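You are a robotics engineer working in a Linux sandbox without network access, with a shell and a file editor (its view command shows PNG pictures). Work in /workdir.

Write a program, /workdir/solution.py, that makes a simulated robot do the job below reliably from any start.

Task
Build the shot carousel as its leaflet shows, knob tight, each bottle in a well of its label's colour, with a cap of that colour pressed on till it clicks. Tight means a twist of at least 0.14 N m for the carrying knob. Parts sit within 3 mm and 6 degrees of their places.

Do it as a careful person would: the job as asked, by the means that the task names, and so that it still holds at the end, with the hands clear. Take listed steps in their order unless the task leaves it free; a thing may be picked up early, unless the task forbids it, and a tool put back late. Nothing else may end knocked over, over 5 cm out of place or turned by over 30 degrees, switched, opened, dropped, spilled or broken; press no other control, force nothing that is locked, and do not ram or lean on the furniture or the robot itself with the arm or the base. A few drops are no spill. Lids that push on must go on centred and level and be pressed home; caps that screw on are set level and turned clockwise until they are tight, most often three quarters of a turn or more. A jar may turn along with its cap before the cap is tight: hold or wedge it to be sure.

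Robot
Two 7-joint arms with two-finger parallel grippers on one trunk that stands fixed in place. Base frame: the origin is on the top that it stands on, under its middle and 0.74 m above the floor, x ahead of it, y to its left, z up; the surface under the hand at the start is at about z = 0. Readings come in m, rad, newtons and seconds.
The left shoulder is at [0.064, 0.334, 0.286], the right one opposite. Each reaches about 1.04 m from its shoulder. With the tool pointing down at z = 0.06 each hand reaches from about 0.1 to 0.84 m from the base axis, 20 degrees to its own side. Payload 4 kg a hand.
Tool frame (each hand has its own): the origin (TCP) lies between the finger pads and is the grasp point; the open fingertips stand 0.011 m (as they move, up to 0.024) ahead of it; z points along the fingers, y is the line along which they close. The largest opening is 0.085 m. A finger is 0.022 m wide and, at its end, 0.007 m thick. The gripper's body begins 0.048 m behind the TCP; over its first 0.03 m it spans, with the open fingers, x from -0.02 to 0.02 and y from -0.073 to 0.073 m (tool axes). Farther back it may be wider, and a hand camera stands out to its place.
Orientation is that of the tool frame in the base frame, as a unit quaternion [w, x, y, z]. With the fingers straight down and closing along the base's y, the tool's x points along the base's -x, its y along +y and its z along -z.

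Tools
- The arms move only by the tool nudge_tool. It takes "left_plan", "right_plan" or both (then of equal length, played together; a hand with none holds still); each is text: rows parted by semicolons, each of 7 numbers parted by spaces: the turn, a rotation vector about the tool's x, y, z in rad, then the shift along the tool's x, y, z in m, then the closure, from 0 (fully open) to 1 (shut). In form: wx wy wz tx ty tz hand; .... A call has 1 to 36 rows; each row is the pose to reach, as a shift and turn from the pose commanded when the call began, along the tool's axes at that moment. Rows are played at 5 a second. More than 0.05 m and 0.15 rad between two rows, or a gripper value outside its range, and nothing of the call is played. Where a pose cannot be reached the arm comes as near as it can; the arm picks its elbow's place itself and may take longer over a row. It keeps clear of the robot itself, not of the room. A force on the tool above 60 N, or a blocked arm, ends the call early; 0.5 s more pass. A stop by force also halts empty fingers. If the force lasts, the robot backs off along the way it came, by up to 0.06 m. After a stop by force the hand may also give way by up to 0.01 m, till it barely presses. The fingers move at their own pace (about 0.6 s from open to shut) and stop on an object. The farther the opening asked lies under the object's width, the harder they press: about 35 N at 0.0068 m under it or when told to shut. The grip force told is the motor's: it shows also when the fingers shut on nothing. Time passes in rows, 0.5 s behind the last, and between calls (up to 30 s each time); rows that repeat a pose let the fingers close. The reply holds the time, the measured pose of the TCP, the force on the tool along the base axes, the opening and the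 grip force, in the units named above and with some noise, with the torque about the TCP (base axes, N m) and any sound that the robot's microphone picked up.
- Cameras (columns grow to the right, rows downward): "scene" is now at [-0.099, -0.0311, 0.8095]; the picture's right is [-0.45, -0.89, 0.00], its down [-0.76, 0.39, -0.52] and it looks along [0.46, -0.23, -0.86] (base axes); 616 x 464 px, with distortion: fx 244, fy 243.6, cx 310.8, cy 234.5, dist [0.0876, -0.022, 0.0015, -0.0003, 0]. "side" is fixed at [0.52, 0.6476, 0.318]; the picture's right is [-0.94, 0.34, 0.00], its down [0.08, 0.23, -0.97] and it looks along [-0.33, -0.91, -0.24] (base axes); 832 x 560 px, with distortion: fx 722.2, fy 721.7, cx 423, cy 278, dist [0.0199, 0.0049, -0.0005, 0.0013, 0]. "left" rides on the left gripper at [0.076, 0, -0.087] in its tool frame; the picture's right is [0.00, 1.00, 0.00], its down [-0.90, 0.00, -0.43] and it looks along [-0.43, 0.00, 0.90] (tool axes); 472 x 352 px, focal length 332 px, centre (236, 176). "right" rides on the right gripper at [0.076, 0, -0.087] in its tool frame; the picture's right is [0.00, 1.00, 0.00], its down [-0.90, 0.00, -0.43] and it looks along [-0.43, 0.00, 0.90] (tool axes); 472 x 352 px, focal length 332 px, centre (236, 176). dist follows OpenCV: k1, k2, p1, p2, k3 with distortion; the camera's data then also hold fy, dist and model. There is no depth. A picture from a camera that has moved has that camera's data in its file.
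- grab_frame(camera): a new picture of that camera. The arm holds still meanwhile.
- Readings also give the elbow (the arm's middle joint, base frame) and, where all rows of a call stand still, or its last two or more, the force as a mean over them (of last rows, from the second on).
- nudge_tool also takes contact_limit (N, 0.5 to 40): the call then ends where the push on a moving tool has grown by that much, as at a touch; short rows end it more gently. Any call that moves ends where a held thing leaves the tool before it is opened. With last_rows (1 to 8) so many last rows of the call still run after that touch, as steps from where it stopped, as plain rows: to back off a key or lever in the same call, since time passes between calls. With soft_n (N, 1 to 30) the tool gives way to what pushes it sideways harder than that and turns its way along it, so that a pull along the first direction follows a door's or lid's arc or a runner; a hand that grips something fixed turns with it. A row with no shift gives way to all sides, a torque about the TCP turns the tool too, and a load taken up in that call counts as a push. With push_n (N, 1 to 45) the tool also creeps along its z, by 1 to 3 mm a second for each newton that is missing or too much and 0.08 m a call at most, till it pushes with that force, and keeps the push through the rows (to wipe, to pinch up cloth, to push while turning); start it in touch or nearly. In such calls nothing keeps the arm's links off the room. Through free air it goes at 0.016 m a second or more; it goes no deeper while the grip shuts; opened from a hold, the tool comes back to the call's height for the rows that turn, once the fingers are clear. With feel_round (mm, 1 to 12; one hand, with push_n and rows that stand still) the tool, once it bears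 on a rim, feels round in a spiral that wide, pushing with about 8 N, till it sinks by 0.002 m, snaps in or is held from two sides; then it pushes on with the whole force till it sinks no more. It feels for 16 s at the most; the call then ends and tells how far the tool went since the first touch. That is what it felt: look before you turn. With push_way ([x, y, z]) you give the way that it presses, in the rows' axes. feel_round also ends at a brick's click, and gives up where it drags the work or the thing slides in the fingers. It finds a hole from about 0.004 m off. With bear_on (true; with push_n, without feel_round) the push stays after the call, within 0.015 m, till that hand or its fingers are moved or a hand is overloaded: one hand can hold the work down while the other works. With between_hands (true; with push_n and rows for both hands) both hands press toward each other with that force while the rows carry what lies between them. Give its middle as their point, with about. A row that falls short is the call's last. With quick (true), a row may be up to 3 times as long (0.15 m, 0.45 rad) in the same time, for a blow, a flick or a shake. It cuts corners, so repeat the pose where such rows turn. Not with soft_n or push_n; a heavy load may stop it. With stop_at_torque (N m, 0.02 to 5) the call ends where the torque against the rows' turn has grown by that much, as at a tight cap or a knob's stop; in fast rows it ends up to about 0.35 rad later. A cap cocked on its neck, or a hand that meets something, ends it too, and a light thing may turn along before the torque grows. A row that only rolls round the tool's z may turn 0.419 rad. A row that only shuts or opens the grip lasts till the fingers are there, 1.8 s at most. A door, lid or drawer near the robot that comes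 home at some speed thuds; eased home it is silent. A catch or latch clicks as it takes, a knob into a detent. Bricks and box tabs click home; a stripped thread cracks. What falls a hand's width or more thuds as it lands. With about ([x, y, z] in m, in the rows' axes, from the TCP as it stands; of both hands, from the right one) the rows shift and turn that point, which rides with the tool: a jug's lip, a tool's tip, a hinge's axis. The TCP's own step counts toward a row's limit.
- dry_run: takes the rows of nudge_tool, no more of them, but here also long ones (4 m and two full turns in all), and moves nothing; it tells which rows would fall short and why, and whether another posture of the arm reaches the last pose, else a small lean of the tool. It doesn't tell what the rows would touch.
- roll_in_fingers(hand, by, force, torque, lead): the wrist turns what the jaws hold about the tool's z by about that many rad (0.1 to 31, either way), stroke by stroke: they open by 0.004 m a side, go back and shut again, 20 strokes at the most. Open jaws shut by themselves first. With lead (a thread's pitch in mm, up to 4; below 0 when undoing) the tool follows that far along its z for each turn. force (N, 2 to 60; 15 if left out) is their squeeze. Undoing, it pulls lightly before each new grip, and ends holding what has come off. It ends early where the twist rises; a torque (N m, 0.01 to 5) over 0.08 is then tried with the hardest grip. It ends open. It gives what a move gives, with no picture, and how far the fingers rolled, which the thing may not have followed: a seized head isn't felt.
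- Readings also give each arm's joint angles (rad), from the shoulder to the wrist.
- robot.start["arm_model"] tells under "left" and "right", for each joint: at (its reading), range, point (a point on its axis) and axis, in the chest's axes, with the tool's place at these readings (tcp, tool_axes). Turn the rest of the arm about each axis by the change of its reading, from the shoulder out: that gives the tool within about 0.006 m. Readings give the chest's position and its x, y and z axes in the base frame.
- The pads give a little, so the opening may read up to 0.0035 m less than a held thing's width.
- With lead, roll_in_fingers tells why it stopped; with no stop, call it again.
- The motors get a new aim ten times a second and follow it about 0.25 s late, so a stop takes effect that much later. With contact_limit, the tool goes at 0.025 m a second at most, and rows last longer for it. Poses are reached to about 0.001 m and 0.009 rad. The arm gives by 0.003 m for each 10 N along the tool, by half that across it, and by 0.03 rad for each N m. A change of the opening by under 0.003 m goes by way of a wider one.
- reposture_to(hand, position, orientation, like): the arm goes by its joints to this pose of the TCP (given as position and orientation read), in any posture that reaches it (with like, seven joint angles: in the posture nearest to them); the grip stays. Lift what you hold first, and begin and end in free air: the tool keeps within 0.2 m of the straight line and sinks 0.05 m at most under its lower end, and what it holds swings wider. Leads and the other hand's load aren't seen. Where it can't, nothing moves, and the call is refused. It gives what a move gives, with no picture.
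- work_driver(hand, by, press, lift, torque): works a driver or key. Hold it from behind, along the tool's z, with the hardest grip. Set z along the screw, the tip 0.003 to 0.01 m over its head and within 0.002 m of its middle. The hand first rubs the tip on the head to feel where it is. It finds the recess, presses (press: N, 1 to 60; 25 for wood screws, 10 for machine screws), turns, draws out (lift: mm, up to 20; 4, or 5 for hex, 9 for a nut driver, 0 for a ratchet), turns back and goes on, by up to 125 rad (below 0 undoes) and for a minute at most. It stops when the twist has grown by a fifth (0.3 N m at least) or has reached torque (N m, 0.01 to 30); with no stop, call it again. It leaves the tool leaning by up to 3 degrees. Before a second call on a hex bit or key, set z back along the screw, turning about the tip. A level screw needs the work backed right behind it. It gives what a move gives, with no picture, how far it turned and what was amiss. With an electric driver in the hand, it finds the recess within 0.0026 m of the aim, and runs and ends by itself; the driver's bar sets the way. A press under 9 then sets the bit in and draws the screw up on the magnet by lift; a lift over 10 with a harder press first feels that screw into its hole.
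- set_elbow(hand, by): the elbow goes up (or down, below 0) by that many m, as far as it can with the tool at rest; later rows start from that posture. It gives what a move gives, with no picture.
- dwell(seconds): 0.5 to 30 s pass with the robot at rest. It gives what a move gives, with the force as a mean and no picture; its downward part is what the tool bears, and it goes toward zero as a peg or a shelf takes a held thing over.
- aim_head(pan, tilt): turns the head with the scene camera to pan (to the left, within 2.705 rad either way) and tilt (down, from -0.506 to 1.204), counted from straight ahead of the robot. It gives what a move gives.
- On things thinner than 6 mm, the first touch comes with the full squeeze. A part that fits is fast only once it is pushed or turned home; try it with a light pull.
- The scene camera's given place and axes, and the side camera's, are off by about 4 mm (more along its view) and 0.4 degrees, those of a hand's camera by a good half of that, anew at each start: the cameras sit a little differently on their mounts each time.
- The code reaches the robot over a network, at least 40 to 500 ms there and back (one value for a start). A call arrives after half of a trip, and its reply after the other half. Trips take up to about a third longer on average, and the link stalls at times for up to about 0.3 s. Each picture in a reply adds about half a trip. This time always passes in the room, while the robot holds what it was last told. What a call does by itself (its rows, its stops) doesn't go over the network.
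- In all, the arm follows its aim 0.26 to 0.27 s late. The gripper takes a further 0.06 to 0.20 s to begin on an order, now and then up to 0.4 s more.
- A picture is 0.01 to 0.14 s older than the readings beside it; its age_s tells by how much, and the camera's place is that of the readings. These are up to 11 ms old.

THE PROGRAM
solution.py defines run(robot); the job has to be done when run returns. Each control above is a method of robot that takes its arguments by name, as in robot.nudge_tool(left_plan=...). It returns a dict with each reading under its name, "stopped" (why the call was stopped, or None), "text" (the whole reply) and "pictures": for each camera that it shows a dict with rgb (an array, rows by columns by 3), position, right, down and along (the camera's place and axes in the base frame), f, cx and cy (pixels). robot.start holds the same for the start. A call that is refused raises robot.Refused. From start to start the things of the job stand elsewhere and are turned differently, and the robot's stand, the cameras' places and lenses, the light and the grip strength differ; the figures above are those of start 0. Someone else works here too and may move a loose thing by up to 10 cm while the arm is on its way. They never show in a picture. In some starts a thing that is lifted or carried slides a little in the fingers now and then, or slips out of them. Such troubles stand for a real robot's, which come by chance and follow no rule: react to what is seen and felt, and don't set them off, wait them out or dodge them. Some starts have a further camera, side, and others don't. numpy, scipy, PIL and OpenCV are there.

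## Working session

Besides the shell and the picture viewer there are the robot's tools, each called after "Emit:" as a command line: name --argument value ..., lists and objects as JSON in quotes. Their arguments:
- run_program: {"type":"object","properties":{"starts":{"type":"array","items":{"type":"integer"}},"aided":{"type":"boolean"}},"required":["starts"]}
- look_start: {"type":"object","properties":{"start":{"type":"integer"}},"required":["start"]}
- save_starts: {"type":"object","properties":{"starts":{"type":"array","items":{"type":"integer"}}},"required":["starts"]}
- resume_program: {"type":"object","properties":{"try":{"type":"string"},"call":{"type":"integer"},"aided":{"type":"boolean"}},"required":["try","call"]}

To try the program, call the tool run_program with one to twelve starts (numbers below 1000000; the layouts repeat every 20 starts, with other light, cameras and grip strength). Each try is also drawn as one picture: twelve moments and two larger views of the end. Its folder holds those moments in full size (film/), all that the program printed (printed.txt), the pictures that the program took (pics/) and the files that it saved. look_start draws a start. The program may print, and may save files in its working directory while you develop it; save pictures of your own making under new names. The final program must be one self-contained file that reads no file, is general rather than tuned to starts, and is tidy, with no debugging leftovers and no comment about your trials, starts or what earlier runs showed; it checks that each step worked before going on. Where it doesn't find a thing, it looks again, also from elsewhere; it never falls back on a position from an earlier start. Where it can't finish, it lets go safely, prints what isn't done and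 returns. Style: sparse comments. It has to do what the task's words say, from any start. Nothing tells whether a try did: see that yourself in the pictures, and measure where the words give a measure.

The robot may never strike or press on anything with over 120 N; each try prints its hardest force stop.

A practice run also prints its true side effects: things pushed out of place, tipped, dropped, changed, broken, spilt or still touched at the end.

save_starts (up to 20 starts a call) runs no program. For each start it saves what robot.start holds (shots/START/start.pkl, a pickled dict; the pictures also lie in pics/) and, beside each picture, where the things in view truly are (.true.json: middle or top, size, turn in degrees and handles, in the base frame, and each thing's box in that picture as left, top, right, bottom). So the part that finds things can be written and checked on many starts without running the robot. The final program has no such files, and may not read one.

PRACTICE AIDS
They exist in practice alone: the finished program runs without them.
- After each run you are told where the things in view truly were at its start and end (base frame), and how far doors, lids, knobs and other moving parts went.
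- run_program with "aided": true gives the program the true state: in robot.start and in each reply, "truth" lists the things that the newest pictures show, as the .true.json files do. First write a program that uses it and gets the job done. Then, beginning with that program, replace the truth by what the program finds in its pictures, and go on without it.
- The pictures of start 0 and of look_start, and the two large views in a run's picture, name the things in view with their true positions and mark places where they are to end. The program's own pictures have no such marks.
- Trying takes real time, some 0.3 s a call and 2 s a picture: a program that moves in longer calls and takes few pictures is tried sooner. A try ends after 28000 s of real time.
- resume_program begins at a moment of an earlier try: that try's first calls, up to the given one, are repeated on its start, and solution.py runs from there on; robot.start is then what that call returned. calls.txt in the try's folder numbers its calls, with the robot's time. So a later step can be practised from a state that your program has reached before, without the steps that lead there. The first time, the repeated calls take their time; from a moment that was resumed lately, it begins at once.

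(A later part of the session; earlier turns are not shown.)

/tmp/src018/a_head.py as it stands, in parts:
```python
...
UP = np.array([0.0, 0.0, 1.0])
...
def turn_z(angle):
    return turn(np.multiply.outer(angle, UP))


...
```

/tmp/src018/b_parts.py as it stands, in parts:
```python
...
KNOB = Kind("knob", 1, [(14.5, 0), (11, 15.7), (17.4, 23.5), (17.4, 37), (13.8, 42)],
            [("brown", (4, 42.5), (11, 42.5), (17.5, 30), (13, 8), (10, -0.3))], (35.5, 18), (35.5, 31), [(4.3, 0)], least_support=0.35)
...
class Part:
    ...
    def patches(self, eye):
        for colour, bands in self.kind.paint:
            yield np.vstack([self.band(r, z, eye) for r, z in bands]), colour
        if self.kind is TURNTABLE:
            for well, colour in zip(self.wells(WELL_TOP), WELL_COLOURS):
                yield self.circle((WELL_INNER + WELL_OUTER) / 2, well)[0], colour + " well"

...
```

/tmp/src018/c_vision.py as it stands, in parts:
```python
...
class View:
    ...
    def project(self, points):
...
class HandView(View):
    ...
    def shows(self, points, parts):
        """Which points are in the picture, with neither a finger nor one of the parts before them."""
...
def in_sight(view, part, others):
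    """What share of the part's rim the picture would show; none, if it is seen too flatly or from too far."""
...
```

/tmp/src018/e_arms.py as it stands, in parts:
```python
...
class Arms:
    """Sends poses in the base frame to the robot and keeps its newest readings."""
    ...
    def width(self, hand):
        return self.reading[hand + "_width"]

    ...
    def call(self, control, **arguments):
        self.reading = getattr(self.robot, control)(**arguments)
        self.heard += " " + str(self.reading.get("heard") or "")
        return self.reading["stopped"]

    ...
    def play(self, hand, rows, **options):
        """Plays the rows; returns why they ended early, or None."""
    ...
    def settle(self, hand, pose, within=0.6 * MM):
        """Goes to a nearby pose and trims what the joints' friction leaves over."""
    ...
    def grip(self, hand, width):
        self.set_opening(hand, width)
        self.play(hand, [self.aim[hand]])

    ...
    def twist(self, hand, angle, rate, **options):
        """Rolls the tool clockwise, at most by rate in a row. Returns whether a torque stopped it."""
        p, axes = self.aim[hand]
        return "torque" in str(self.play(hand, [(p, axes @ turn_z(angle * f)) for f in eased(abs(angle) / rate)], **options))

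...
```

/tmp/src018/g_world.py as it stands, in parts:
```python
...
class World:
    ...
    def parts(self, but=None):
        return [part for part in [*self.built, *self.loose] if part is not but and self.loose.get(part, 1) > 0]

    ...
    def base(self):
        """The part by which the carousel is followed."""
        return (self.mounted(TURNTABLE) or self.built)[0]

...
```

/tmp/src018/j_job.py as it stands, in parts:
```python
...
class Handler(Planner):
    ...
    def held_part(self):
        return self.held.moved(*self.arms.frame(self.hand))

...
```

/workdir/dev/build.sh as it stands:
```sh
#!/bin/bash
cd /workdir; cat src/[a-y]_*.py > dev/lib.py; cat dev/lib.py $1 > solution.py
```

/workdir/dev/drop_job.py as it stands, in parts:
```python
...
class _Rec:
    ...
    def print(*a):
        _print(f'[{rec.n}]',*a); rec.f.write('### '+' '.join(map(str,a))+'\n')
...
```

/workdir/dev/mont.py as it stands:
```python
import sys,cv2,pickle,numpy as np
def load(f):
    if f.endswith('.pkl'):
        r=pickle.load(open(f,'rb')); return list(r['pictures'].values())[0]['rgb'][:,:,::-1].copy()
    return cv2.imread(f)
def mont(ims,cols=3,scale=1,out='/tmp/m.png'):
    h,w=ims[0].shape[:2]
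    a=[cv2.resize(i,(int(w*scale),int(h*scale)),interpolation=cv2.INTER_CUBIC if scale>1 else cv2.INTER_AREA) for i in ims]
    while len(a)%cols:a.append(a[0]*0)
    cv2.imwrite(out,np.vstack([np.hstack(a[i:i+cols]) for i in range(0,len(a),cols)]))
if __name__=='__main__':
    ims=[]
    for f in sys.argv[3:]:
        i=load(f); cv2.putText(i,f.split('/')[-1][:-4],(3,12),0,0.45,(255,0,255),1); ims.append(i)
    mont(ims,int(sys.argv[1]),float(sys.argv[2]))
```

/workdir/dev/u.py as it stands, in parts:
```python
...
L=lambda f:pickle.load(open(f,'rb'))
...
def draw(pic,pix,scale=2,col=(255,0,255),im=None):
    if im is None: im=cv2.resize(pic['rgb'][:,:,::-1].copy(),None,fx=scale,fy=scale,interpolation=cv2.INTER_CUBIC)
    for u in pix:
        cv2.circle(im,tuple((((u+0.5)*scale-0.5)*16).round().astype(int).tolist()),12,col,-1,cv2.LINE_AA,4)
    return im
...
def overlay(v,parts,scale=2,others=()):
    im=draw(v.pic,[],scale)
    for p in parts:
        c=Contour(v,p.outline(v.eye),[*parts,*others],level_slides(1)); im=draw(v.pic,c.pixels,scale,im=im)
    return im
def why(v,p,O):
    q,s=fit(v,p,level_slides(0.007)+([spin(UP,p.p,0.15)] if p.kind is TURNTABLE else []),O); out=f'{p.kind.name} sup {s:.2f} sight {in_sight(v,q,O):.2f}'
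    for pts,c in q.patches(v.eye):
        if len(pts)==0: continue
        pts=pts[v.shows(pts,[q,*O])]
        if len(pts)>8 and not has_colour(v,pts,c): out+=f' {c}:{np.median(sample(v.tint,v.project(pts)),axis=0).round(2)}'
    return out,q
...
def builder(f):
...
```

View /workdir/runs/018_start30/film.png

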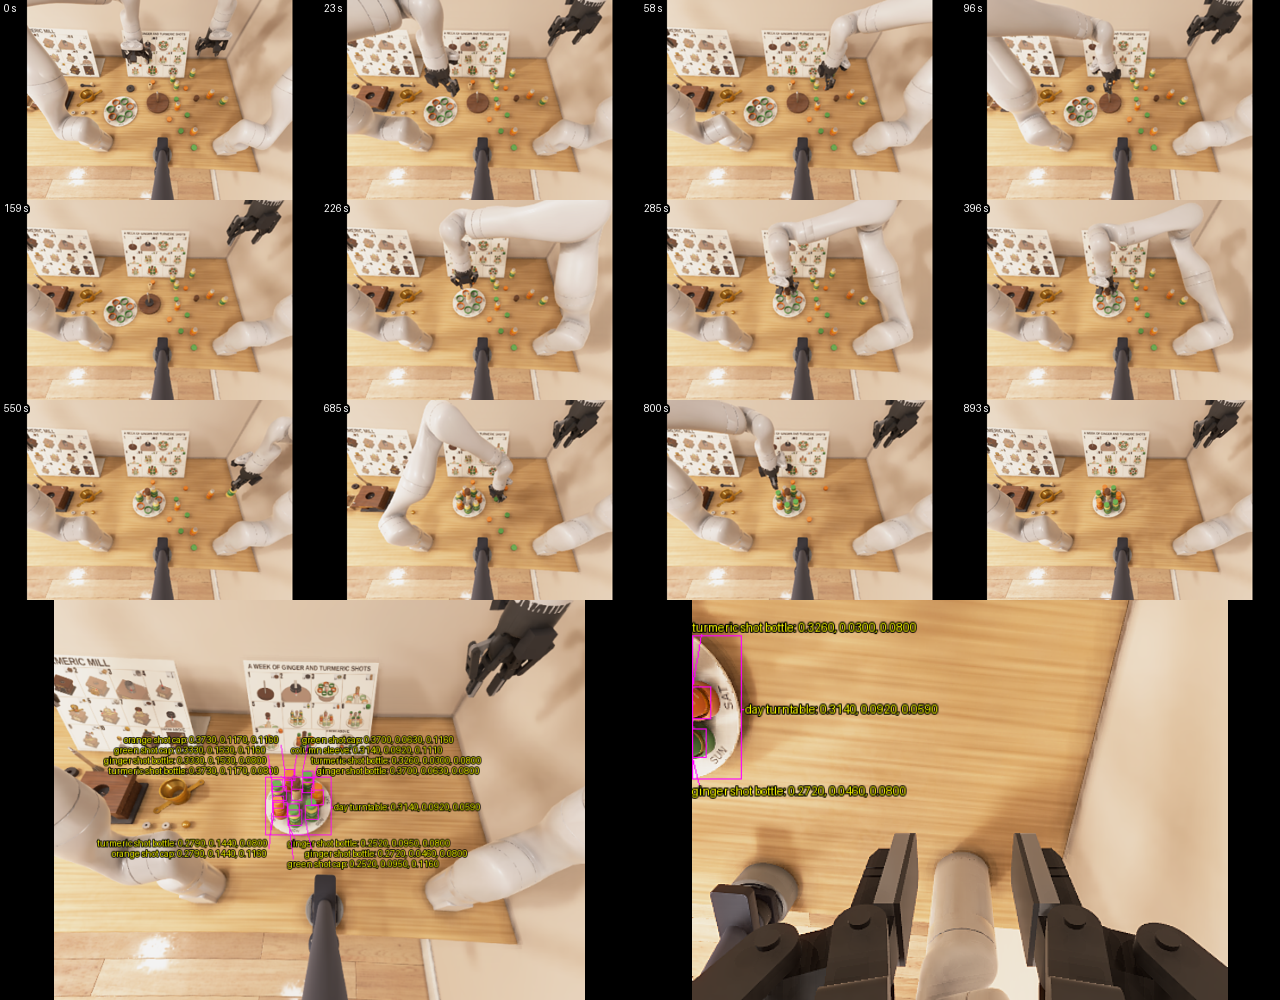

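```bash
cd /workdir && dev/lg 018_start38 215 275 170 | grep -v "settle" | sed 's/advance\/step\///; s/step\///; s/tighten_knob\///'; for s in 30 31 32 33 34 35 37 39; do echo == $s; grep -E "tighten_knob/(twist|press)" runs/018_start$s/log.txt | grep -v " w5" | tail -n +9 | sed 's/advance\/step\/tighten_knob\///; s/stopped in row \([0-9]*\) ([a-z]* hand)/STOP\1/' | cut -c1-110; done
```

```text
215 twist t397 r [358.8, -152.8, 177.3] F[-0.3, -0.8, 0.2] Tz-0.14 w35.2  STOP25: the torque grew by the amount asked
216 grip t398 r [358.8, -152.8, 177.3] F[-1.1, -0.1, -0.1] Tz-0.02 w51.3  
217 twist t401 r [359.0, -152.8, 177.3] F[-0.5, 0.2, 0.6] Tz0.02 w51.3  
219 close_on/grip t404 r [359.6, -153.0, 177.8] F[-1.7, -1.9, 1.0] Tz0.06 w35.0  
220 press t406 r [359.3, -152.8, 176.2] F[-2.4, -4.1, 11.0] Tz0.06 w35.0  
221 twist t415 r [359.2, -152.9, 158.2] F[-4.4, -4.2, 9.2] Tz-0.12 w35.0  
222 grip t416 r [359.2, -152.9, 158.2] F[0.1, 0.8, -0.3] Tz0.03 w51.7  
223 twist t418 r [359.6, -152.2, 154.8] F[0.2, -0.5, -1.2] Tz-0.01 w51.7  
227 close_on/grip t423 r [359.4, -152.7, 178.0] F[-2.9, -1.9, 0.5] Tz-0.05 w35.5  
228 twist t424 r [359.6, -153.0, 177.6] F[-0.2, -0.6, 0.7] Tz-0.15 w34.8  STOP3: the torque grew by the amount asked
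229 grip t425 r [359.6, -153.0, 177.6] F[0.7, 0.5, -0.5] Tz-0.03 w51.6  
230 twist t426 r [359.9, -153.1, 177.8] F[-0.5, 0.0, 0.1] Tz0.0 w51.6  
231 close_on/grip t427 r [359.9, -153.1, 177.8] F[0.5, -0.5, 0.7] Tz-0.02 w35.8  
232 press t429 r [359.7, -153.4, 177.2] F[-1.4, -1.7, 10.6] Tz-0.05 w35.8  
233 twist t442 r [359.3, -152.9, 154.6] F[-3.9, -1.7, 10.1] Tz0.06 w35.3  
234 grip t444 r [359.2, -152.9, 154.6] F[0.1, -0.2, 0.3] Tz-0.06 w51.3  
235 twist t445 r [359.9, -152.8, 150.8] F[-0.6, 0.3, 0.4] Tz-0.02 w51.3  
238 close_on/grip t448 r [359.9, -153.5, 175.9] F[-1.2, -3.1, 1.1] Tz-0.02 w35.6  
239 twist t449 r [359.7, -153.4, 175.5] F[-1.1, -0.7, 0.5] Tz0.06 w34.8  STOP2: the torque grew by the amount asked
240 grip t450 r [359.7, -153.4, 175.5] F[-0.4, -0.2, -0.3] Tz0.02 w51.4  
241 twist t451 r [359.9, -153.2, 175.6] F[-0.3, 1.0, -0.4] Tz0.0 w51.4  
243 close_on/grip t454 r [359.9, -153.1, 177.9] F[-2.7, -0.4, 0.1] Tz-0.02 w35.9  
244 press t456 r [359.9, -153.1, 177.8] F[-3.5, -2.9, 12.6] Tz-0.03 w35.9  
245 twist t469 r [359.6, -153.5, 157.2] F[-3.9, -4.4, 9.7] Tz0.12 w35.1  
246 grip t470 r [359.5, -153.6, 157.2] F[-0.3, 1.2, 0.4] Tz-0.03 w51.1  
247 twist t472 r [360.4, -152.4, 152.6] F[0.4, -0.9, -0.4] Tz0.0 w51.1  
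251 close_on/grip t476 r [359.5, -152.7, 176.9] F[-3.5, -2.1, 0.7] Tz-0.05 w35.7  
252 twist t478 r [359.4, -153.1, 176.1] F[-1.4, -0.3, -1.3] Tz-0.15 w34.9  STOP3: the torque grew by the amount asked
253 grip t479 r [359.5, -153.0, 176.2] F[0.0, 0.2, -1.0] Tz-0.01 w51.7  
254 twist t480 r [359.7, -153.2, 176.3] F[0.4, -0.4, -0.2] Tz-0.01 w51.7  
256 close_on/grip t482 r [360.5, -153.4, 177.6] F[-1.8, -2.4, -0.3] Tz0.0 w36.1  
257 press t484 r [360.2, -153.4, 177.1] F[-2.5, -4.5, 11.8] Tz0.0 w35.7  
258 twist t496 r [359.2, -153.1, 156.0] F[-4.2, -3.1, 10.0] Tz0.03 w35.4  
259 grip t497 r [359.2, -153.1, 156.0] F[-0.2, 0.6, 0.0] Tz0.01 w51.0  
260 twist t498 r [360.6, -153.0, 151.9] F[0.0, 0.3, -0.2] Tz0.01 w51.0  
264 close_on/grip t502 r [360.2, -153.6, 176.9] F[-3.3, -2.0, 1.7] Tz0.0 w35.5  
265 twist t503 r [360.7, -154.1, 176.6] F[-0.6, -1.2, 0.7] Tz-0.13 w35.2  STOP2: the torque grew by the amount asked
266 grip t504 r [360.7, -154.0, 176.7] F[-0.9, -0.1, 0.0] Tz-0.02 w52.1  
267 twist t505 r [360.3, -153.3, 176.8] F[0.8, 0.1, 0.3] Tz-0.01 w52.1  
268 close_on/grip t507 r [360.5, -153.6, 176.9] F[0.0, 0.1, 0.7] Tz-0.01 w35.7  
269 press t509 r [360.6, -153.6, 176.4] F[-1.5, -2.4, 11.8] Tz0.0 w35.7  
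270 twist t520 r [359.8, -153.5, 156.7] F[-2.4, -1.8, 9.7] Tz0.09 w35.3  
271 grip t522 r [359.8, -153.6, 156.7] F[-0.7, 0.7, 0.1] Tz0.05 w51.5  
272 twist t523 r [360.7, -154.0, 153.1] F[0.0, 0.2, 0.3] Tz-0.02 w51.5  
== 30
238 twist t404 r [315.6, 91.6, 177.9] F[1.2, -3.5, 5.2] Tz0.06 w34.9  
244 twist t419 r [315.9, 92.0, 177.3] F[0.7, 0.3, -0.2] Tz-0.11 w34.8  STOP30: the torque grew by the amount a
250 press t428 r [314.3, 92.7, 177.2] F[-0.8, -2.7, 11.7] Tz-0.09 w35.5  
251 twist t435 r [314.4, 92.7, 173.9] F[0.0, -0.4, 0.1] Tz-0.06 w34.8  STOP19: the torque grew by the amount a
== 31
210 twist t420 r [340.8, 59.0, 177.2] F[1.9, -2.9, 3.9] Tz0.02 w35.5  
218 twist t436 r [340.3, 60.4, 178.0] F[-0.2, 1.2, 0.3] Tz-0.12 w35.2  STOP21: the torque grew by the amount a
223 press t446 r [339.6, 60.1, 177.4] F[1.3, 0.3, 12.2] Tz-0.01 w34.7  
224 twist t449 r [339.5, 60.2, 177.2] F[-0.7, 0.3, 1.1] Tz-0.04 w34.7  STOP9: the torque grew by the amount as
== 32
234 twist t488 l [328.9, 62.7, 177.5] F[1.6, 0.0, 6.1] Tz0.01 w34.9  
240 twist t502 l [328.5, 63.2, 176.9] F[1.5, -0.1, 1.6] Tz-0.11 w35.0  STOP20: the torque grew by the amount a
244 press t510 l [328.8, 62.7, 177.2] F[-1.5, -1.5, 13.2] Tz0.0 w35.2  
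245 twist t515 l [328.8, 62.8, 176.8] F[-0.3, 0.5, 0.4] Tz-0.09 w34.8  STOP14: the torque grew by the amount a
== 33
270 twist t488 l [325.0, -3.5, 177.7] F[-0.1, -2.0, 5.1] Tz0.0 w35.0  
278 twist t504 l [325.9, -3.6, 177.9] F[1.1, -0.7, 0.2] Tz-0.12 w35.1  STOP22: the torque grew by the amount a
282 press t512 l [325.8, -3.2, 177.9] F[-1.5, 1.7, 11.5] Tz0.02 w36.1  
283 twist t517 l [325.8, -3.2, 177.9] F[0.4, -0.4, -1.0] Tz0.05 w36.1  STOP12: the torque grew by the amount a
== 34
240 twist t537 r [298.0, 97.7, 177.3] F[3.1, -5.7, 4.7] Tz0.05 w35.5  
248 twist t556 r [297.5, 98.3, 177.7] F[0.0, -1.1, 0.7] Tz-0.04 w35.3  STOP23: the torque grew by the amount a
253 press t566 r [297.1, 98.5, 178.3] F[-0.7, -5.6, 11.5] Tz0.03 w35.6  
254 twist t574 r [296.9, 98.6, 177.2] F[0.8, -1.0, 0.0] Tz0.0 w34.8  STOP18: the torque grew by the amount ask
== 35
256 twist t495 r [339.7, -340.4, 177.9] F[-3.2, -3.7, 3.6] Tz0.02 w34.7  
262 twist t509 r [340.0, -340.0, 177.3] F[0.1, 1.2, 0.1] Tz-0.1 w34.9  STOP27: the torque grew by the amount a
266 press t518 r [340.5, -340.4, 177.7] F[-2.5, -2.4, 14.1] Tz-0.02 w35.5  
267 twist t527 r [340.2, -339.7, 174.4] F[1.0, 1.1, 0.4] Tz0.04 w34.8  STOP24: the torque grew by the amount a
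== 37
218 twist t385 r [311.2, -32.2, 177.0] F[-1.2, 2.9, 4.5] Tz0.02 w35.4  
225 twist t399 r [310.9, -32.9, 177.4] F[-0.6, 0.0, 1.0] Tz-0.09 w35.9  STOP21: the torque grew by the amount 
229 press t405 r [311.7, -33.1, 177.9] F[0.8, 0.9, 11.0] Tz-0.06 w35.8  
230 twist t411 r [311.5, -32.8, 177.0] F[0.7, 0.3, 0.9] Tz0.02 w34.5  STOP15: the torque grew by the amount as
== 39
247 twist t482 r [284.4, 121.7, 177.6] F[-2.1, 0.2, 2.3] Tz0.04 w34.9  
253 twist t497 r [284.1, 120.6, 176.7] F[-1.3, -0.2, -0.1] Tz-0.13 w35.0  STOP23: the torque grew by the amoun
258 press t506 r [285.4, 121.1, 178.3] F[0.3, -2.2, 11.6] Tz0.0 w35.5  
259 twist t512 r [285.3, 121.0, 178.2] F[0.9, -0.4, -0.1] Tz-0.01 w35.5  STOP13: the torque grew by the amount
```

```bash
cd /workdir && sed -n 210,216p runs/018_start38/calls.txt | cut -c1-150; cat > /tmp/k_job.py <<'E'


def run(robot):
    arms = Arms(robot); h = "right"
    def rd(tag):
        r = arms.reading
        print(tag, "yaw %.3f z %.1f F %s Tz %s w %.1f ff %s" % (arms.pose(h).yaw, r[h+"_position"][2]*1000, r[h+"_force"], r[h+"_wrist_torque"][2], r[h+"_width"]*1000, r[h+"_finger_force"]))
    def stepturn(a, dz=0):
        p, axes = arms.aim[h]
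        arms.play(h, [(p + dz*UP, axes @ turn_z(a))] * 5)
        return arms.reading[h+"_wrist_torque"][2]
    arms.grip(h, 0.051)
    arms.call("dwell", seconds=1); rd("open"); print(arms.reading["text"][:600])
    pose = arms.pose(h)._replace(p=np.array([0.3592, -0.1528, 0.1778])); arms.settle(h, pose)
    arms.grip(h, 0.0275); arms.call("dwell", seconds=1); rd("8 under")
    arms.grip(h, 0); arms.call("dwell", seconds=1); rd("shut")
    arms.twist(h, 2.2, 0.3); rd("ran")
    out = []
    for i in range(45):
        t = stepturn(0.025); out.append("%.2f/%.1f" % (t, arms.width(h)*1000))
        if t > 0.185: break
    print(*out); rd("tight")
    arms.grip(h, 0.051); arms.call("dwell", seconds=1); rd("open")
    arms.grip(h, 0); arms.call("dwell", seconds=1); rd("shut")
    print(*["%.2f/%.1f" % (stepturn(-0.025), arms.width(h)*1000) for i in range(20)]); rd("undone")
    print(*["%.2f/%.1f" % (stepturn(0.04), arms.width(h)*1000) for i in range(30)]); rd("over")
    arms.grip(h, 0.051)
E
dev/build.sh /tmp/k_job.py
```

```text
210 387.1 s nudge_tool
211 388.0 s nudge_tool
212 388.8 s nudge_tool
213 389.6 s nudge_tool
214 391.4 s nudge_tool
215 397.0 s nudge_tool
216 398.0 s nudge_tool
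```

Emit:
resume_program --try "018_start38" --call 214

```text
start 38: the program ran to its end; ended at 570 s after 108 calls; force stops 0; side effects: none; picture: runs/019_start38/film.png
truly, at the start (base frame, m): carousel foot middle [0.359, -0.153, 0.075], turned -84.0 degrees; bearing ring middle [0.495, 0.001, 0.006], turned -96.0 degrees; day turntable middle [0.301, 0.077, 0.027], turned -102.0 degrees; ginger shot bottle middle [0.284, -0.467, 0.042], turned -176.0 degrees; turmeric shot bottle middle [0.191, -0.416, 0.042], turned -135.0 degrees; ginger shot bottle middle [0.182, -0.164, 0.042], turned 130.0 degrees; turmeric shot bottle middle [0.391, -0.295, 0.042], turned 55.0 degrees; ginger shot bottle middle [0.484, -0.306, 0.042], turned -169.0 degrees; turmeric shot bottle middle [0.199, -0.228, 0.042], turned 114.0 degrees; ginger shot bottle middle [0.093, -0.473, 0.042], turned 11.0 degrees; column sleeve middle [0.482, -0.078, 0.025], turned -155.0 degrees; green shot cap middle [0.32, -0.357, 0.009], turned 48.0 degrees; orange shot cap middle [0.416, -0.407, 0.009], turned -141.0 degrees; green shot cap middle [0.066, -0.19, 0.009], turned -161.0 degrees; orange shot cap middle [0.555, -0.507, 0.009], turned 101.0 degrees; green shot cap middle [0.183, -0.084, 0.009], turned -159.0 degrees
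truly, at the end (base frame, m): carousel foot middle [0.36, -0.149, 0.075], turned -118.0 degrees; bearing ring middle [0.359, -0.149, 0.026], turned -133.0 degrees; day turntable middle [0.36, -0.149, 0.059], turned -165.0 degrees; ginger shot bottle middle [0.284, -0.467, 0.042], turned -176.0 degrees; turmeric shot bottle middle [0.191, -0.416, 0.042], turned -135.0 degrees; ginger shot bottle middle [0.182, -0.164, 0.042], turned 130.0 degrees; turmeric shot bottle middle [0.391, -0.295, 0.042], turned 55.0 degrees; ginger shot bottle middle [0.484, -0.306, 0.042], turned -169.0 degrees; turmeric shot bottle middle [0.199, -0.228, 0.042], turned 114.0 degrees; ginger shot bottle middle [0.093, -0.473, 0.042], turned 11.0 degrees; column sleeve middle [0.36, -0.148, 0.111], turned -178.0 degrees; green shot cap middle [0.32, -0.357, 0.009], turned 48.0 degrees; orange shot cap middle [0.416, -0.407, 0.009], turned -141.0 degrees; green shot cap middle [0.066, -0.19, 0.009], turned -161.0 degrees; orange shot cap middle [0.555, -0.507, 0.009], turned 101.0 degrees; green shot cap middle [0.183, -0.084, 0.009], turned -159.0 degrees
open yaw -0.801 z 178.6 F [-0.3, -0.3, 0.7] Tz 0.0 w 50.7 ff 0.1
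t: 394.1
left_position: [0.3007, 0.5322, 0.4403]
left_orientation: [-0.003, 0.939, 0.344, 0.0]
left_force: [-0.1, -0.7, -0.2]
left_mean force: [0.05, -0.06, -0.04]
left_wrist_torque: [-0.01, 0.0, 0.01]
left_width: 0.0852
left_finger_force: 0.0
left_joint angles: [0.658, -0.077, 1.276, 1.454, 0.079, 1.709, -0.073]
left_elbow: [0.0465, 0.3537, 0.7062]
right_position: [0.3599, -0.1525, 0.1786]
right_orientation: [0.0, 0.391, 0.92, -0.001]
right_force: [-0.3, -0.3, 0.7]
right_mean force: [0.07, -0.14, 0.0]
right_wrist_torque: [0.01, 0.01, 0.0]
right_width: 0.0507
right_finger_force: 0.1
right_join
8 under yaw -0.801 z 177.4 F [-0.9, 0.5, 0.6] Tz 0.0 w 34.8 ff 14.5
shut yaw -0.801 z 177.4 F [-0.9, 0.1, 0.1] Tz 0.02 w 34.8 ff 23.4
ran yaw -3.001 z 176.6 F [0.9, -0.7, -0.2] Tz 0.0 w 34.8 ff 23.3
0.05/34.8 0.02/34.8 0.02/34.8 0.01/34.8 -0.02/34.8 0.00/34.8 0.05/34.8 0.04/34.8 0.02/34.8 0.01/34.8 0.04/34.8 0.05/34.8 -0.02/34.8 0.07/34.8 0.00/34.8 0.00/34.8 0.11/34.8 0.04/34.8 0.06/34.8 0.07/34.8 0.08/34.8 0.08/34.8 0.07/34.8 0.00/34.8 0.04/34.8 -0.01/34.8 0.01/34.8 0.04/34.8 0.08/34.8 0.16/34.8 0.13/34.8 0.02/34.8 0.06/34.8 0.13/34.8 0.12/34.8 0.10/34.8 0.18/34.8 0.16/34.8 -0.02/34.8 0.01/34.8 0.16/34.8 0.12/34.8 0.14/34.8 0.18/34.8 0.17/34.8
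tight yaw 2.157 z 176.6 F [-2.6, 1.1, -0.1] Tz 0.17 w 34.8 ff 23.6
open yaw 2.157 z 177.0 F [0.0, 0.3, 0.2] Tz -0.02 w 51.5 ff 0.1
shut yaw 2.157 z 177.1 F [0.4, -0.3, 0.7] Tz 0.02 w 34.4 ff 23.3
-0.18/34.4 -0.18/34.4 -0.12/34.4 -0.16/34.4 -0.20/34.4 -0.19/34.4 -0.11/34.4 -0.13/34.4 -0.10/34.4 -0.10/34.4 -0.10/34.4 -0.07/34.4 -0.05/34.4 -0.06/34.4 -0.04/34.4 -0.02/34.4 0.00/34.4 0.01/34.4 -0.01/34.4 -0.01/34.4
undone yaw 2.657 z 177.2 F [-1.1, -0.5, 0.7] Tz -0.01 w 34.4 ff 24.1
0.03/34.4 0.00/34.4 0.00/34.4 0.01/34.4 0.08/34.4 0.06/34.4 0.10/34.4 0.11/34.4 0.17/34.4 0.15/34.4 0.17/34.4 0.23/34.4 0.20/34.4 0.27/34.4 0.18/34.4 0.30/34.4 0.48/35.1 0.45/35.1 0.36/35.5 0.40/35.5 0.31/35.5 0.32/36.0 0.26/36.0 0.25/35.8 0.17/35.8 0.14/35.8 0.09/35.3 0.10/35.3 0.13/34.5 0.30/34.5
over yaw 1.457 z 176.8 F [-0.6, -1.0, -0.6] Tz 0.3 w 34.5 ff 24.1
```

```bash
cd /workdir
cat > /tmp/c.py <<'E'
from u import *
for d in sorted(glob.glob('runs/018_*')):
    F={}
    for f in sorted(glob.glob(d+'/g*.pkl')):
        r=L(f); s=r['state']
        if s['held']: h=list(r['pictures'])[0]; F.setdefault(s['held'][0].split()[-1],[]).append(r[h+'_finger_force'])
    print(d,{k:float(np.median(v).round()) for k,v in F.items()})
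E
dev/py /tmp/c.py; for a in "31 232 262" "31 338 360" "34 326 345" "34 474 503"; do echo == $a; dev/lg 018_start$a 150 | grep -v settle | sed 's/advance\/step\///; s/step\///'; done
```

```text
runs/018_start30 {'ring': 22.0, 'turntable': 22.0, 'sleeve': 19.0, 'knob': 17.0, 'bottle': 18.0, 'cap': 19.0}
runs/018_start31 {'ring': 32.0, 'turntable': 32.0, 'sleeve': 28.0, 'knob': 30.0, 'bottle': 31.0, 'cap': 31.0}
runs/018_start32 {'ring': 36.0, 'bottle': 28.0, 'knob': 30.0, 'turntable': 32.0, 'sleeve': 28.0, 'cap': 28.0}
runs/018_start33 {'ring': 31.0, 'knob': 39.0, 'sleeve': 39.0, 'turntable': 32.0, 'bottle': 39.0, 'cap': 39.0}
runs/018_start34 {'ring': 33.0, 'bottle': 30.0, 'turntable': 33.0, 'sleeve': 33.0, 'knob': 27.0, 'cap': 32.0}
runs/018_start35 {'ring': 24.0, 'knob': 25.0, 'turntable': 22.0, 'sleeve': 22.0, 'bottle': 27.0}
runs/018_start36 {'ring': 17.0, 'turntable': 21.0, 'sleeve': 22.0}
runs/018_start37 {'ring': 38.0, 'turntable': 39.0, 'sleeve': 35.0, 'knob': 34.0, 'bottle': 39.0, 'cap': 42.0}
runs/018_start38 {'ring': 19.0, 'turntable': 22.0, 'sleeve': 14.0, 'knob': 14.0}
runs/018_start39 {'ring': 28.0, 'bottle': 23.0, 'cap': 23.0, 'turntable': 28.0, 'sleeve': 23.0, 'knob': 23.0}
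== 31 232 262
233 pick/approach/picture PIC held=None
234 pick/reach_round/move t470 r [344.1, -175.6, 90.0] F[0.4, 0.1, 0.1] Tz0.01 w39.2  
237 pick/close_on/grip t474 r [342.8, -175.8, 90.7] F[-0.4, 0.8, 0.7] Tz-0.02 w22.2  
238 pick/move t476 r [344.1, -175.2, 197.1] F[-0.5, 0.4, 0.5] Tz0.0 w14.9  STOP7: the held thing left the tool
### Trying again: the ginger bottle has slipped out of the fingers.
240 advance/find_carousel/view_of/travel t479 r [337.9, 58.6, 325.9] F[0.0, 0.1, 0.5] Tz-0.04 w14.9  
241 advance/find_carousel/view_of/grip t481 r [338.3, 58.3, 325.6] F[-0.4, -1.2, 0.0] Tz0.0 w85.4  
243 advance/find_carousel/view_of/picture PIC held=None
245 pick/approach/travel t486 r [338.8, -174.9, 180.8] F[-0.9, -0.2, 0.9] Tz-0.01 w39.5  
247 pick/approach/picture PIC held=None
248 pick/reach_round/move t493 r [339.3, -175.1, 90.8] F[0.0, -0.6, 0.2] Tz0.0 w39.5  
249 pick/close_on/grip t495 r [339.4, -175.0, 91.0] F[0.6, -0.2, -0.4] Tz-0.03 w23.1  
250 pick/move t497 r [338.6, -175.0, 200.7] F[0.4, 0.3, -0.6] Tz-0.01 w23.1  
252 hover/<genexpr>/carry/travel t500 r [355.1, -1.5, 226.1] F[0.0, -0.4, -1.8] Tz0.04 w23.1  
254 hover/look_at_held/picture PIC held=('ginger bottle', [-0.1, 0.0, 90.9], 0.004)
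255 run/insert t504 r [355.8, -1.5, 150.6] F[0.0, 0.6, 0.3] Tz-0.02 w23.1  
256 insert/lower/move t507 r [356.1, -1.2, 128.6] F[-0.1, -0.2, 2.2] Tz-0.01 w23.1  
257 let_go/grip t508 r [356.2, -1.4, 126.7] F[-0.3, -0.2, -0.6] Tz-0.03 w32.7  
258 let_go/withdraw/move t510 r [354.6, -2.0, 217.4] F[-0.4, -0.4, 0.1] Tz0.02 w32.7  
260 confirm/picture PIC held=None
262 pick/approach/travel t515 r [560.0, -197.3, 181.9] F[0.1, 0.6, 0.7] Tz0.0 w38.8  
== 31 338 360
339 pick/approach/picture PIC held=None
340 pick/reach_round/move t654 r [141.6, -57.1, 90.4] F[0.1, -0.3, -0.1] Tz0.01 w39.2  
342 pick/close_on/grip t657 r [141.4, -56.0, 91.7] F[-0.2, 0.3, 0.3] Tz0.01 w22.6  
343 pick/move t659 r [141.2, -56.6, 193.3] F[-0.4, -0.1, 0.1] Tz-0.01 w15.0  STOP7: the held thing left the tool
### Trying again: the turmeric bottle has slipped out of the fingers.
345 advance/find_carousel/view_of/travel t662 r [338.2, 58.7, 325.0] F[-0.2, 0.3, -0.6] Tz-0.02 w15.0  
346 advance/find_carousel/view_of/grip t663 r [338.1, 58.7, 325.4] F[0.0, -0.3, -0.2] Tz0.03 w85.3  
348 advance/find_carousel/view_of/picture PIC held=None
350 pick/approach/travel t668 r [140.7, -57.4, 181.3] F[0.8, 0.0, 0.3] Tz0.0 w38.8  
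352 pick/approach/picture PIC held=None
353 pick/reach_round/move t676 r [142.4, -56.5, 91.8] F[-1.2, 0.0, -0.5] Tz0.02 w38.8  
354 pick/close_on/grip t678 r [142.4, -56.6, 91.9] F[0.7, 0.2, 0.1] Tz0.0 w22.6  
355 pick/move t680 r [142.0, -56.6, 201.7] F[0.1, 0.6, -0.2] Tz-0.02 w22.6  
357 hover/<genexpr>/carry/travel t682 r [304.3, 8.3, 226.6] F[-0.4, 0.7, -1.6] Tz0.01 w22.6  
359 hover/look_at_held/picture PIC held=('turmeric bottle', [-0.6, 0.0, 91.9], -0.002)
360 run/insert t687 r [304.2, 8.0, 150.6] F[-0.1, -0.2, -0.1] Tz0.03 w22.6  
== 34 326 345
327 move_aside/pick/approach/picture PIC held=None
328 move_aside/pick/reach_round/move t732 r [154.6, -308.0, 93.1] F[0.4, -0.9, 0.4] Tz0.0 w38.9  
330 move_aside/pick/close_on/grip t734 r [156.9, -308.5, 93.1] F[0.2, 0.0, -0.1] Tz0.01 w22.4  
331 move_aside/pick/move t737 r [156.0, -308.3, 203.0] F[-0.4, -0.3, -0.9] Tz-0.01 w22.4  
333 <genexpr>/try_spot/carry/travel t741 r [438.8, -214.2, 201.8] F[-0.6, 0.4, 0.6] Tz0.02 w17.7 thud STOP10: the held thing left the tool
### Trying again: the right hand was stopped on its way.
335 <genexpr>/try_spot/carry/travel t744 r [443.2, -212.7, 202.7] F[0.6, -1.1, -0.1] Tz-0.02 w14.7  
337 <genexpr>/try_spot/look_at_held/picture PIC held=('ginger bottle', [48.5, 0.0, 79.7], -0.57)
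### Trying again: the ginger bottle has slipped out of the fingers.
339 advance/find_carousel/view_of/travel t750 r [298.7, 98.3, 326.1] F[-0.1, 0.1, 0.3] Tz-0.03 w14.7  
340 advance/find_carousel/view_of/grip t751 r [299.1, 97.9, 326.1] F[0.5, -1.0, 0.5] Tz-0.03 w84.5  
342 advance/find_carousel/view_of/picture PIC held=None
343 view_of/travel/straighten/reposture t759 r [222.9, -309.5, 287.9] F[-0.3, 0.8, 0.3] Tz-0.01 w84.5  
345 clear_doubts/view_of/travel t761 r [223.1, -309.5, 286.7] F[0.4, 1.7, 0.9] Tz-0.02 w84.5  
== 34 474 503
474 pick/close_on/grip t1026 r [162.5, 60.8, 28.9] F[-0.2, -0.5, -0.5] Tz0.0 w29.9  
475 pick/move t1028 r [162.6, 61.0, 138.8] F[0.1, -0.5, -0.2] Tz0.03 w29.9  
477 hover/<genexpr>/carry/travel t1032 r [242.1, 128.8, 213.6] F[0.5, 0.1, -0.1] Tz0.01 w29.9  
479 hover/look_at_held/picture PIC held=('green cap', [0.4, 0.0, 28.9], -0.002)
### Trying again: the carousel is not where it was.
481 <genexpr>/try_spot/carry/travel t1040 r [99.4, 183.6, 139.2] F[0.5, 0.1, -1.3] Tz0.01 w29.9  
483 <genexpr>/try_spot/look_at_held/picture PIC held=('green cap', [0.7, 0.0, 29.4], -0.002)
484 try_spot/<genexpr>/lower/move t1050 r [99.3, 183.2, 29.1] F[-0.4, -0.1, 1.0] Tz0.0 w29.9  STOP31: touch
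485 <genexpr>/try_spot/let_go/grip t1052 r [99.3, 183.2, 29.0] F[0.2, -0.3, 0.9] Tz-0.01 w41.0  
486 try_spot/let_go/withdraw/move t1054 r [100.0, 182.9, 119.2] F[-0.9, -0.7, 0.1] Tz0.05 w41.0  
488 set_down/<genexpr>/try_spot/picture PIC held=None
490 advance/find_carousel/view_of/travel t1060 r [295.9, 96.7, 325.9] F[-0.3, 0.0, -0.4] Tz0.01 w41.0  
491 advance/find_carousel/view_of/grip t1062 r [295.5, 96.5, 326.0] F[-0.6, -0.3, 0.3] Tz0.02 w85.2  
493 advance/find_carousel/view_of/picture PIC held=None
495 pick/approach/travel t1068 r [99.5, 183.2, 117.9] F[0.5, 0.1, 0.0] Tz0.02 w47.0  
497 pick/approach/picture PIC held=None
498 pick/reach_round/move t1076 r [99.6, 183.3, 28.5] F[0.0, -0.5, -0.3] Tz0.0 w47.0  
499 pick/close_on/grip t1078 r [99.6, 183.3, 28.7] F[-0.3, 0.1, -0.6] Tz-0.01 w30.0  
500 pick/move t1081 r [99.4, 182.9, 138.2] F[0.4, -0.3, 0.7] Tz-0.01 w23.2  STOP7: the held thing left the tool
### Trying again: the green cap has slipped out of the fingers.
502 advance/find_carousel/view_of/travel t1084 r [296.1, 99.9, 326.0] F[0.1, -0.4, 0.1] Tz-0.04 w23.2  
503 advance/find_carousel/view_of/grip t1086 r [295.9, 99.5, 325.4] F[0.2, -0.3, 0.2] Tz-0.01 w85.4  
```

```bash
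cd /workdir && cat > /tmp/c.py <<'E'
from u import *
ims=[]
for f in ['34/g0479','33/g0404']:
    b=builder(f'runs/018_start{f}.pkl'); w=b.world; v=b.view
    held=[b.held_part()] if b.held else []; O=[*w.parts(w.base()),*held]
    t,q=why(v,w.base(),O); im=draw(v.pic,[],1.6); print(f,t,in_sight(v,w.base(),held))
    for pts,c in q.patches(v.eye):
        if len(pts): im=draw(v.pic,v.project(pts[v.shows(pts,[q,*O])]),1.6,im=im,col=(255,0,255) if 'green' in c else (255,0,0))
    ims.append(im)
for f in ['36/g0133','36/g0139']:
    g=sorted(glob.glob(f'runs/018_start36/g*.pkl')); f=min(g,key=lambda x:abs(int(x[-8:-4])-int(f[-4:])))
    b=builder(f); w=b.world; v=b.view
    K=[p for p in w.loose if p.kind is KNOB]; print(f,[(p.p,p.stance,w.loose[p],why(v,p,w.parts(p))[0]) for p in K]); ims.append(overlay(v,K,1.6))
mont(ims,2)
E
dev/py /tmp/c.py; dev/lg 018_start36 128 143 150;  dev/lg 018_start36 302 306 250; dev/lg 018_start37 460 480 150 | grep -v settle
```

```text
34/g0479 turntable sup 0.56 sight 0.52 green well:[-0.37 -0.11  0.09] 0.7454545454545455
33/g0404 turntable sup 0.64 sight 0.60 orange well:[ 0.22 -0.04 -0.3 ] 0.7090909090909091
runs/018_start36/g0133.pkl [(array([ 0.0839, -0.0696,  0.    ]), 1, 2, 'knob sup 0.28 sight 1.00')]
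runs/018_start36/g0138.pkl [(array([ 0.0839, -0.0696,  0.    ]), 1, 0, 'knob sup 0.52 sight 1.00')]
129 advance/step/confirm/picture PIC held=None
131 move_aside/pick/approach/travel t206 r [101.2, -73.7, 130.6] F[0.1, -0.4, 0.1] Tz-0.01 w51.8  
133 move_aside/pick/approach/picture PIC held=None
### Trying again: the knob is not where it was.
135 advance/find_carousel/view_of/travel t212 r [289.6, 111.8, 324.4] F[0.9, 0.6, -0.2] Tz0.01 w51.8  
136 advance/find_carousel/view_of/grip t213 r [290.0, 111.9, 324.5] F[-0.7, 0.8, 0.5] Tz-0.02 w84.7  
138 advance/find_carousel/view_of/picture PIC held=None
140 move_aside/pick/approach/travel t218 r [101.9, -72.7, 132.3] F[0.5, 1.2, 0.6] Tz-0.02 w52.1  
142 move_aside/pick/approach/picture PIC held=None
### Trying again: the knob is not where it was.
302 move_aside/pick/approach/travel t450 r [101.4, -72.8, 130.2] F[0.2, -0.4, -0.4] Tz0.0 w51.3  
304 move_aside/pick/approach/picture PIC held=None
### Trying again: the knob is not where it was.
### Stopping: the same step keeps failing.
306 finish/<lambda>/park/travel t456 r [223.2, -102.9, 288.6] F[-0.3, 1.5, -3.7] Tz0.08 w51.3  STOP14: the arm was blocked (upper arm on something outside)
### While getting clear: the right hand was stopped on its way.
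### Not done: 1 x knob not in place; 4 x ginger bottle not in place; 3 x turmeric bottle not in place; 4 x green cap not in place; 3 x orange cap not in place; knob not tight.
460 advance/step/confirm/picture PIC held=None
462 move_aside/pick/approach/travel t775 r [167.9, -439.5, 92.0] F[-0.2, 0.0, -0.5] Tz-0.02 w46.7  
464 move_aside/pick/approach/picture PIC held=None
465 move_aside/pick/reach_round/move t780 r [128.8, -431.2, 49.3] F[0.5, -1.8, 3.8] Tz-0.12 w46.7  STOP16: the arm was blocked (upper arm on something
### Trying again: the fingers met something at the green cap.
466 advance/get_clear/withdraw/move t782 r [190.6, -448.3, 113.5] F[-0.2, 0.1, -0.8] Tz-0.01 w46.7  
468 advance/find_carousel/view_of/travel t787 r [311.1, -35.1, 326.0] F[-0.4, 0.2, 0.0] Tz-0.02 w46.7  
469 advance/find_carousel/view_of/grip t788 r [310.6, -34.9, 325.9] F[0.5, 0.0, -0.4] Tz-0.02 w85.1  
471 advance/find_carousel/view_of/picture PIC held=None
473 step/clear_doubts/view_of/travel t794 r [168.1, -441.5, 253.8] F[-0.1, 0.2, -0.1] Tz-0.03 w85.1  
475 step/clear_doubts/view_of/picture PIC held=None
477 move_aside/pick/approach/travel t800 r [169.7, -442.3, 92.0] F[0.2, 0.2, -0.2] Tz-0.02 w47.3  
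479 move_aside/pick/approach/picture PIC held=None
480 move_aside/pick/reach_round/move t807 r [107.9, -425.7, 29.0] F[0.9, -0.2, -0.9] Tz0.0 w47.3  
```

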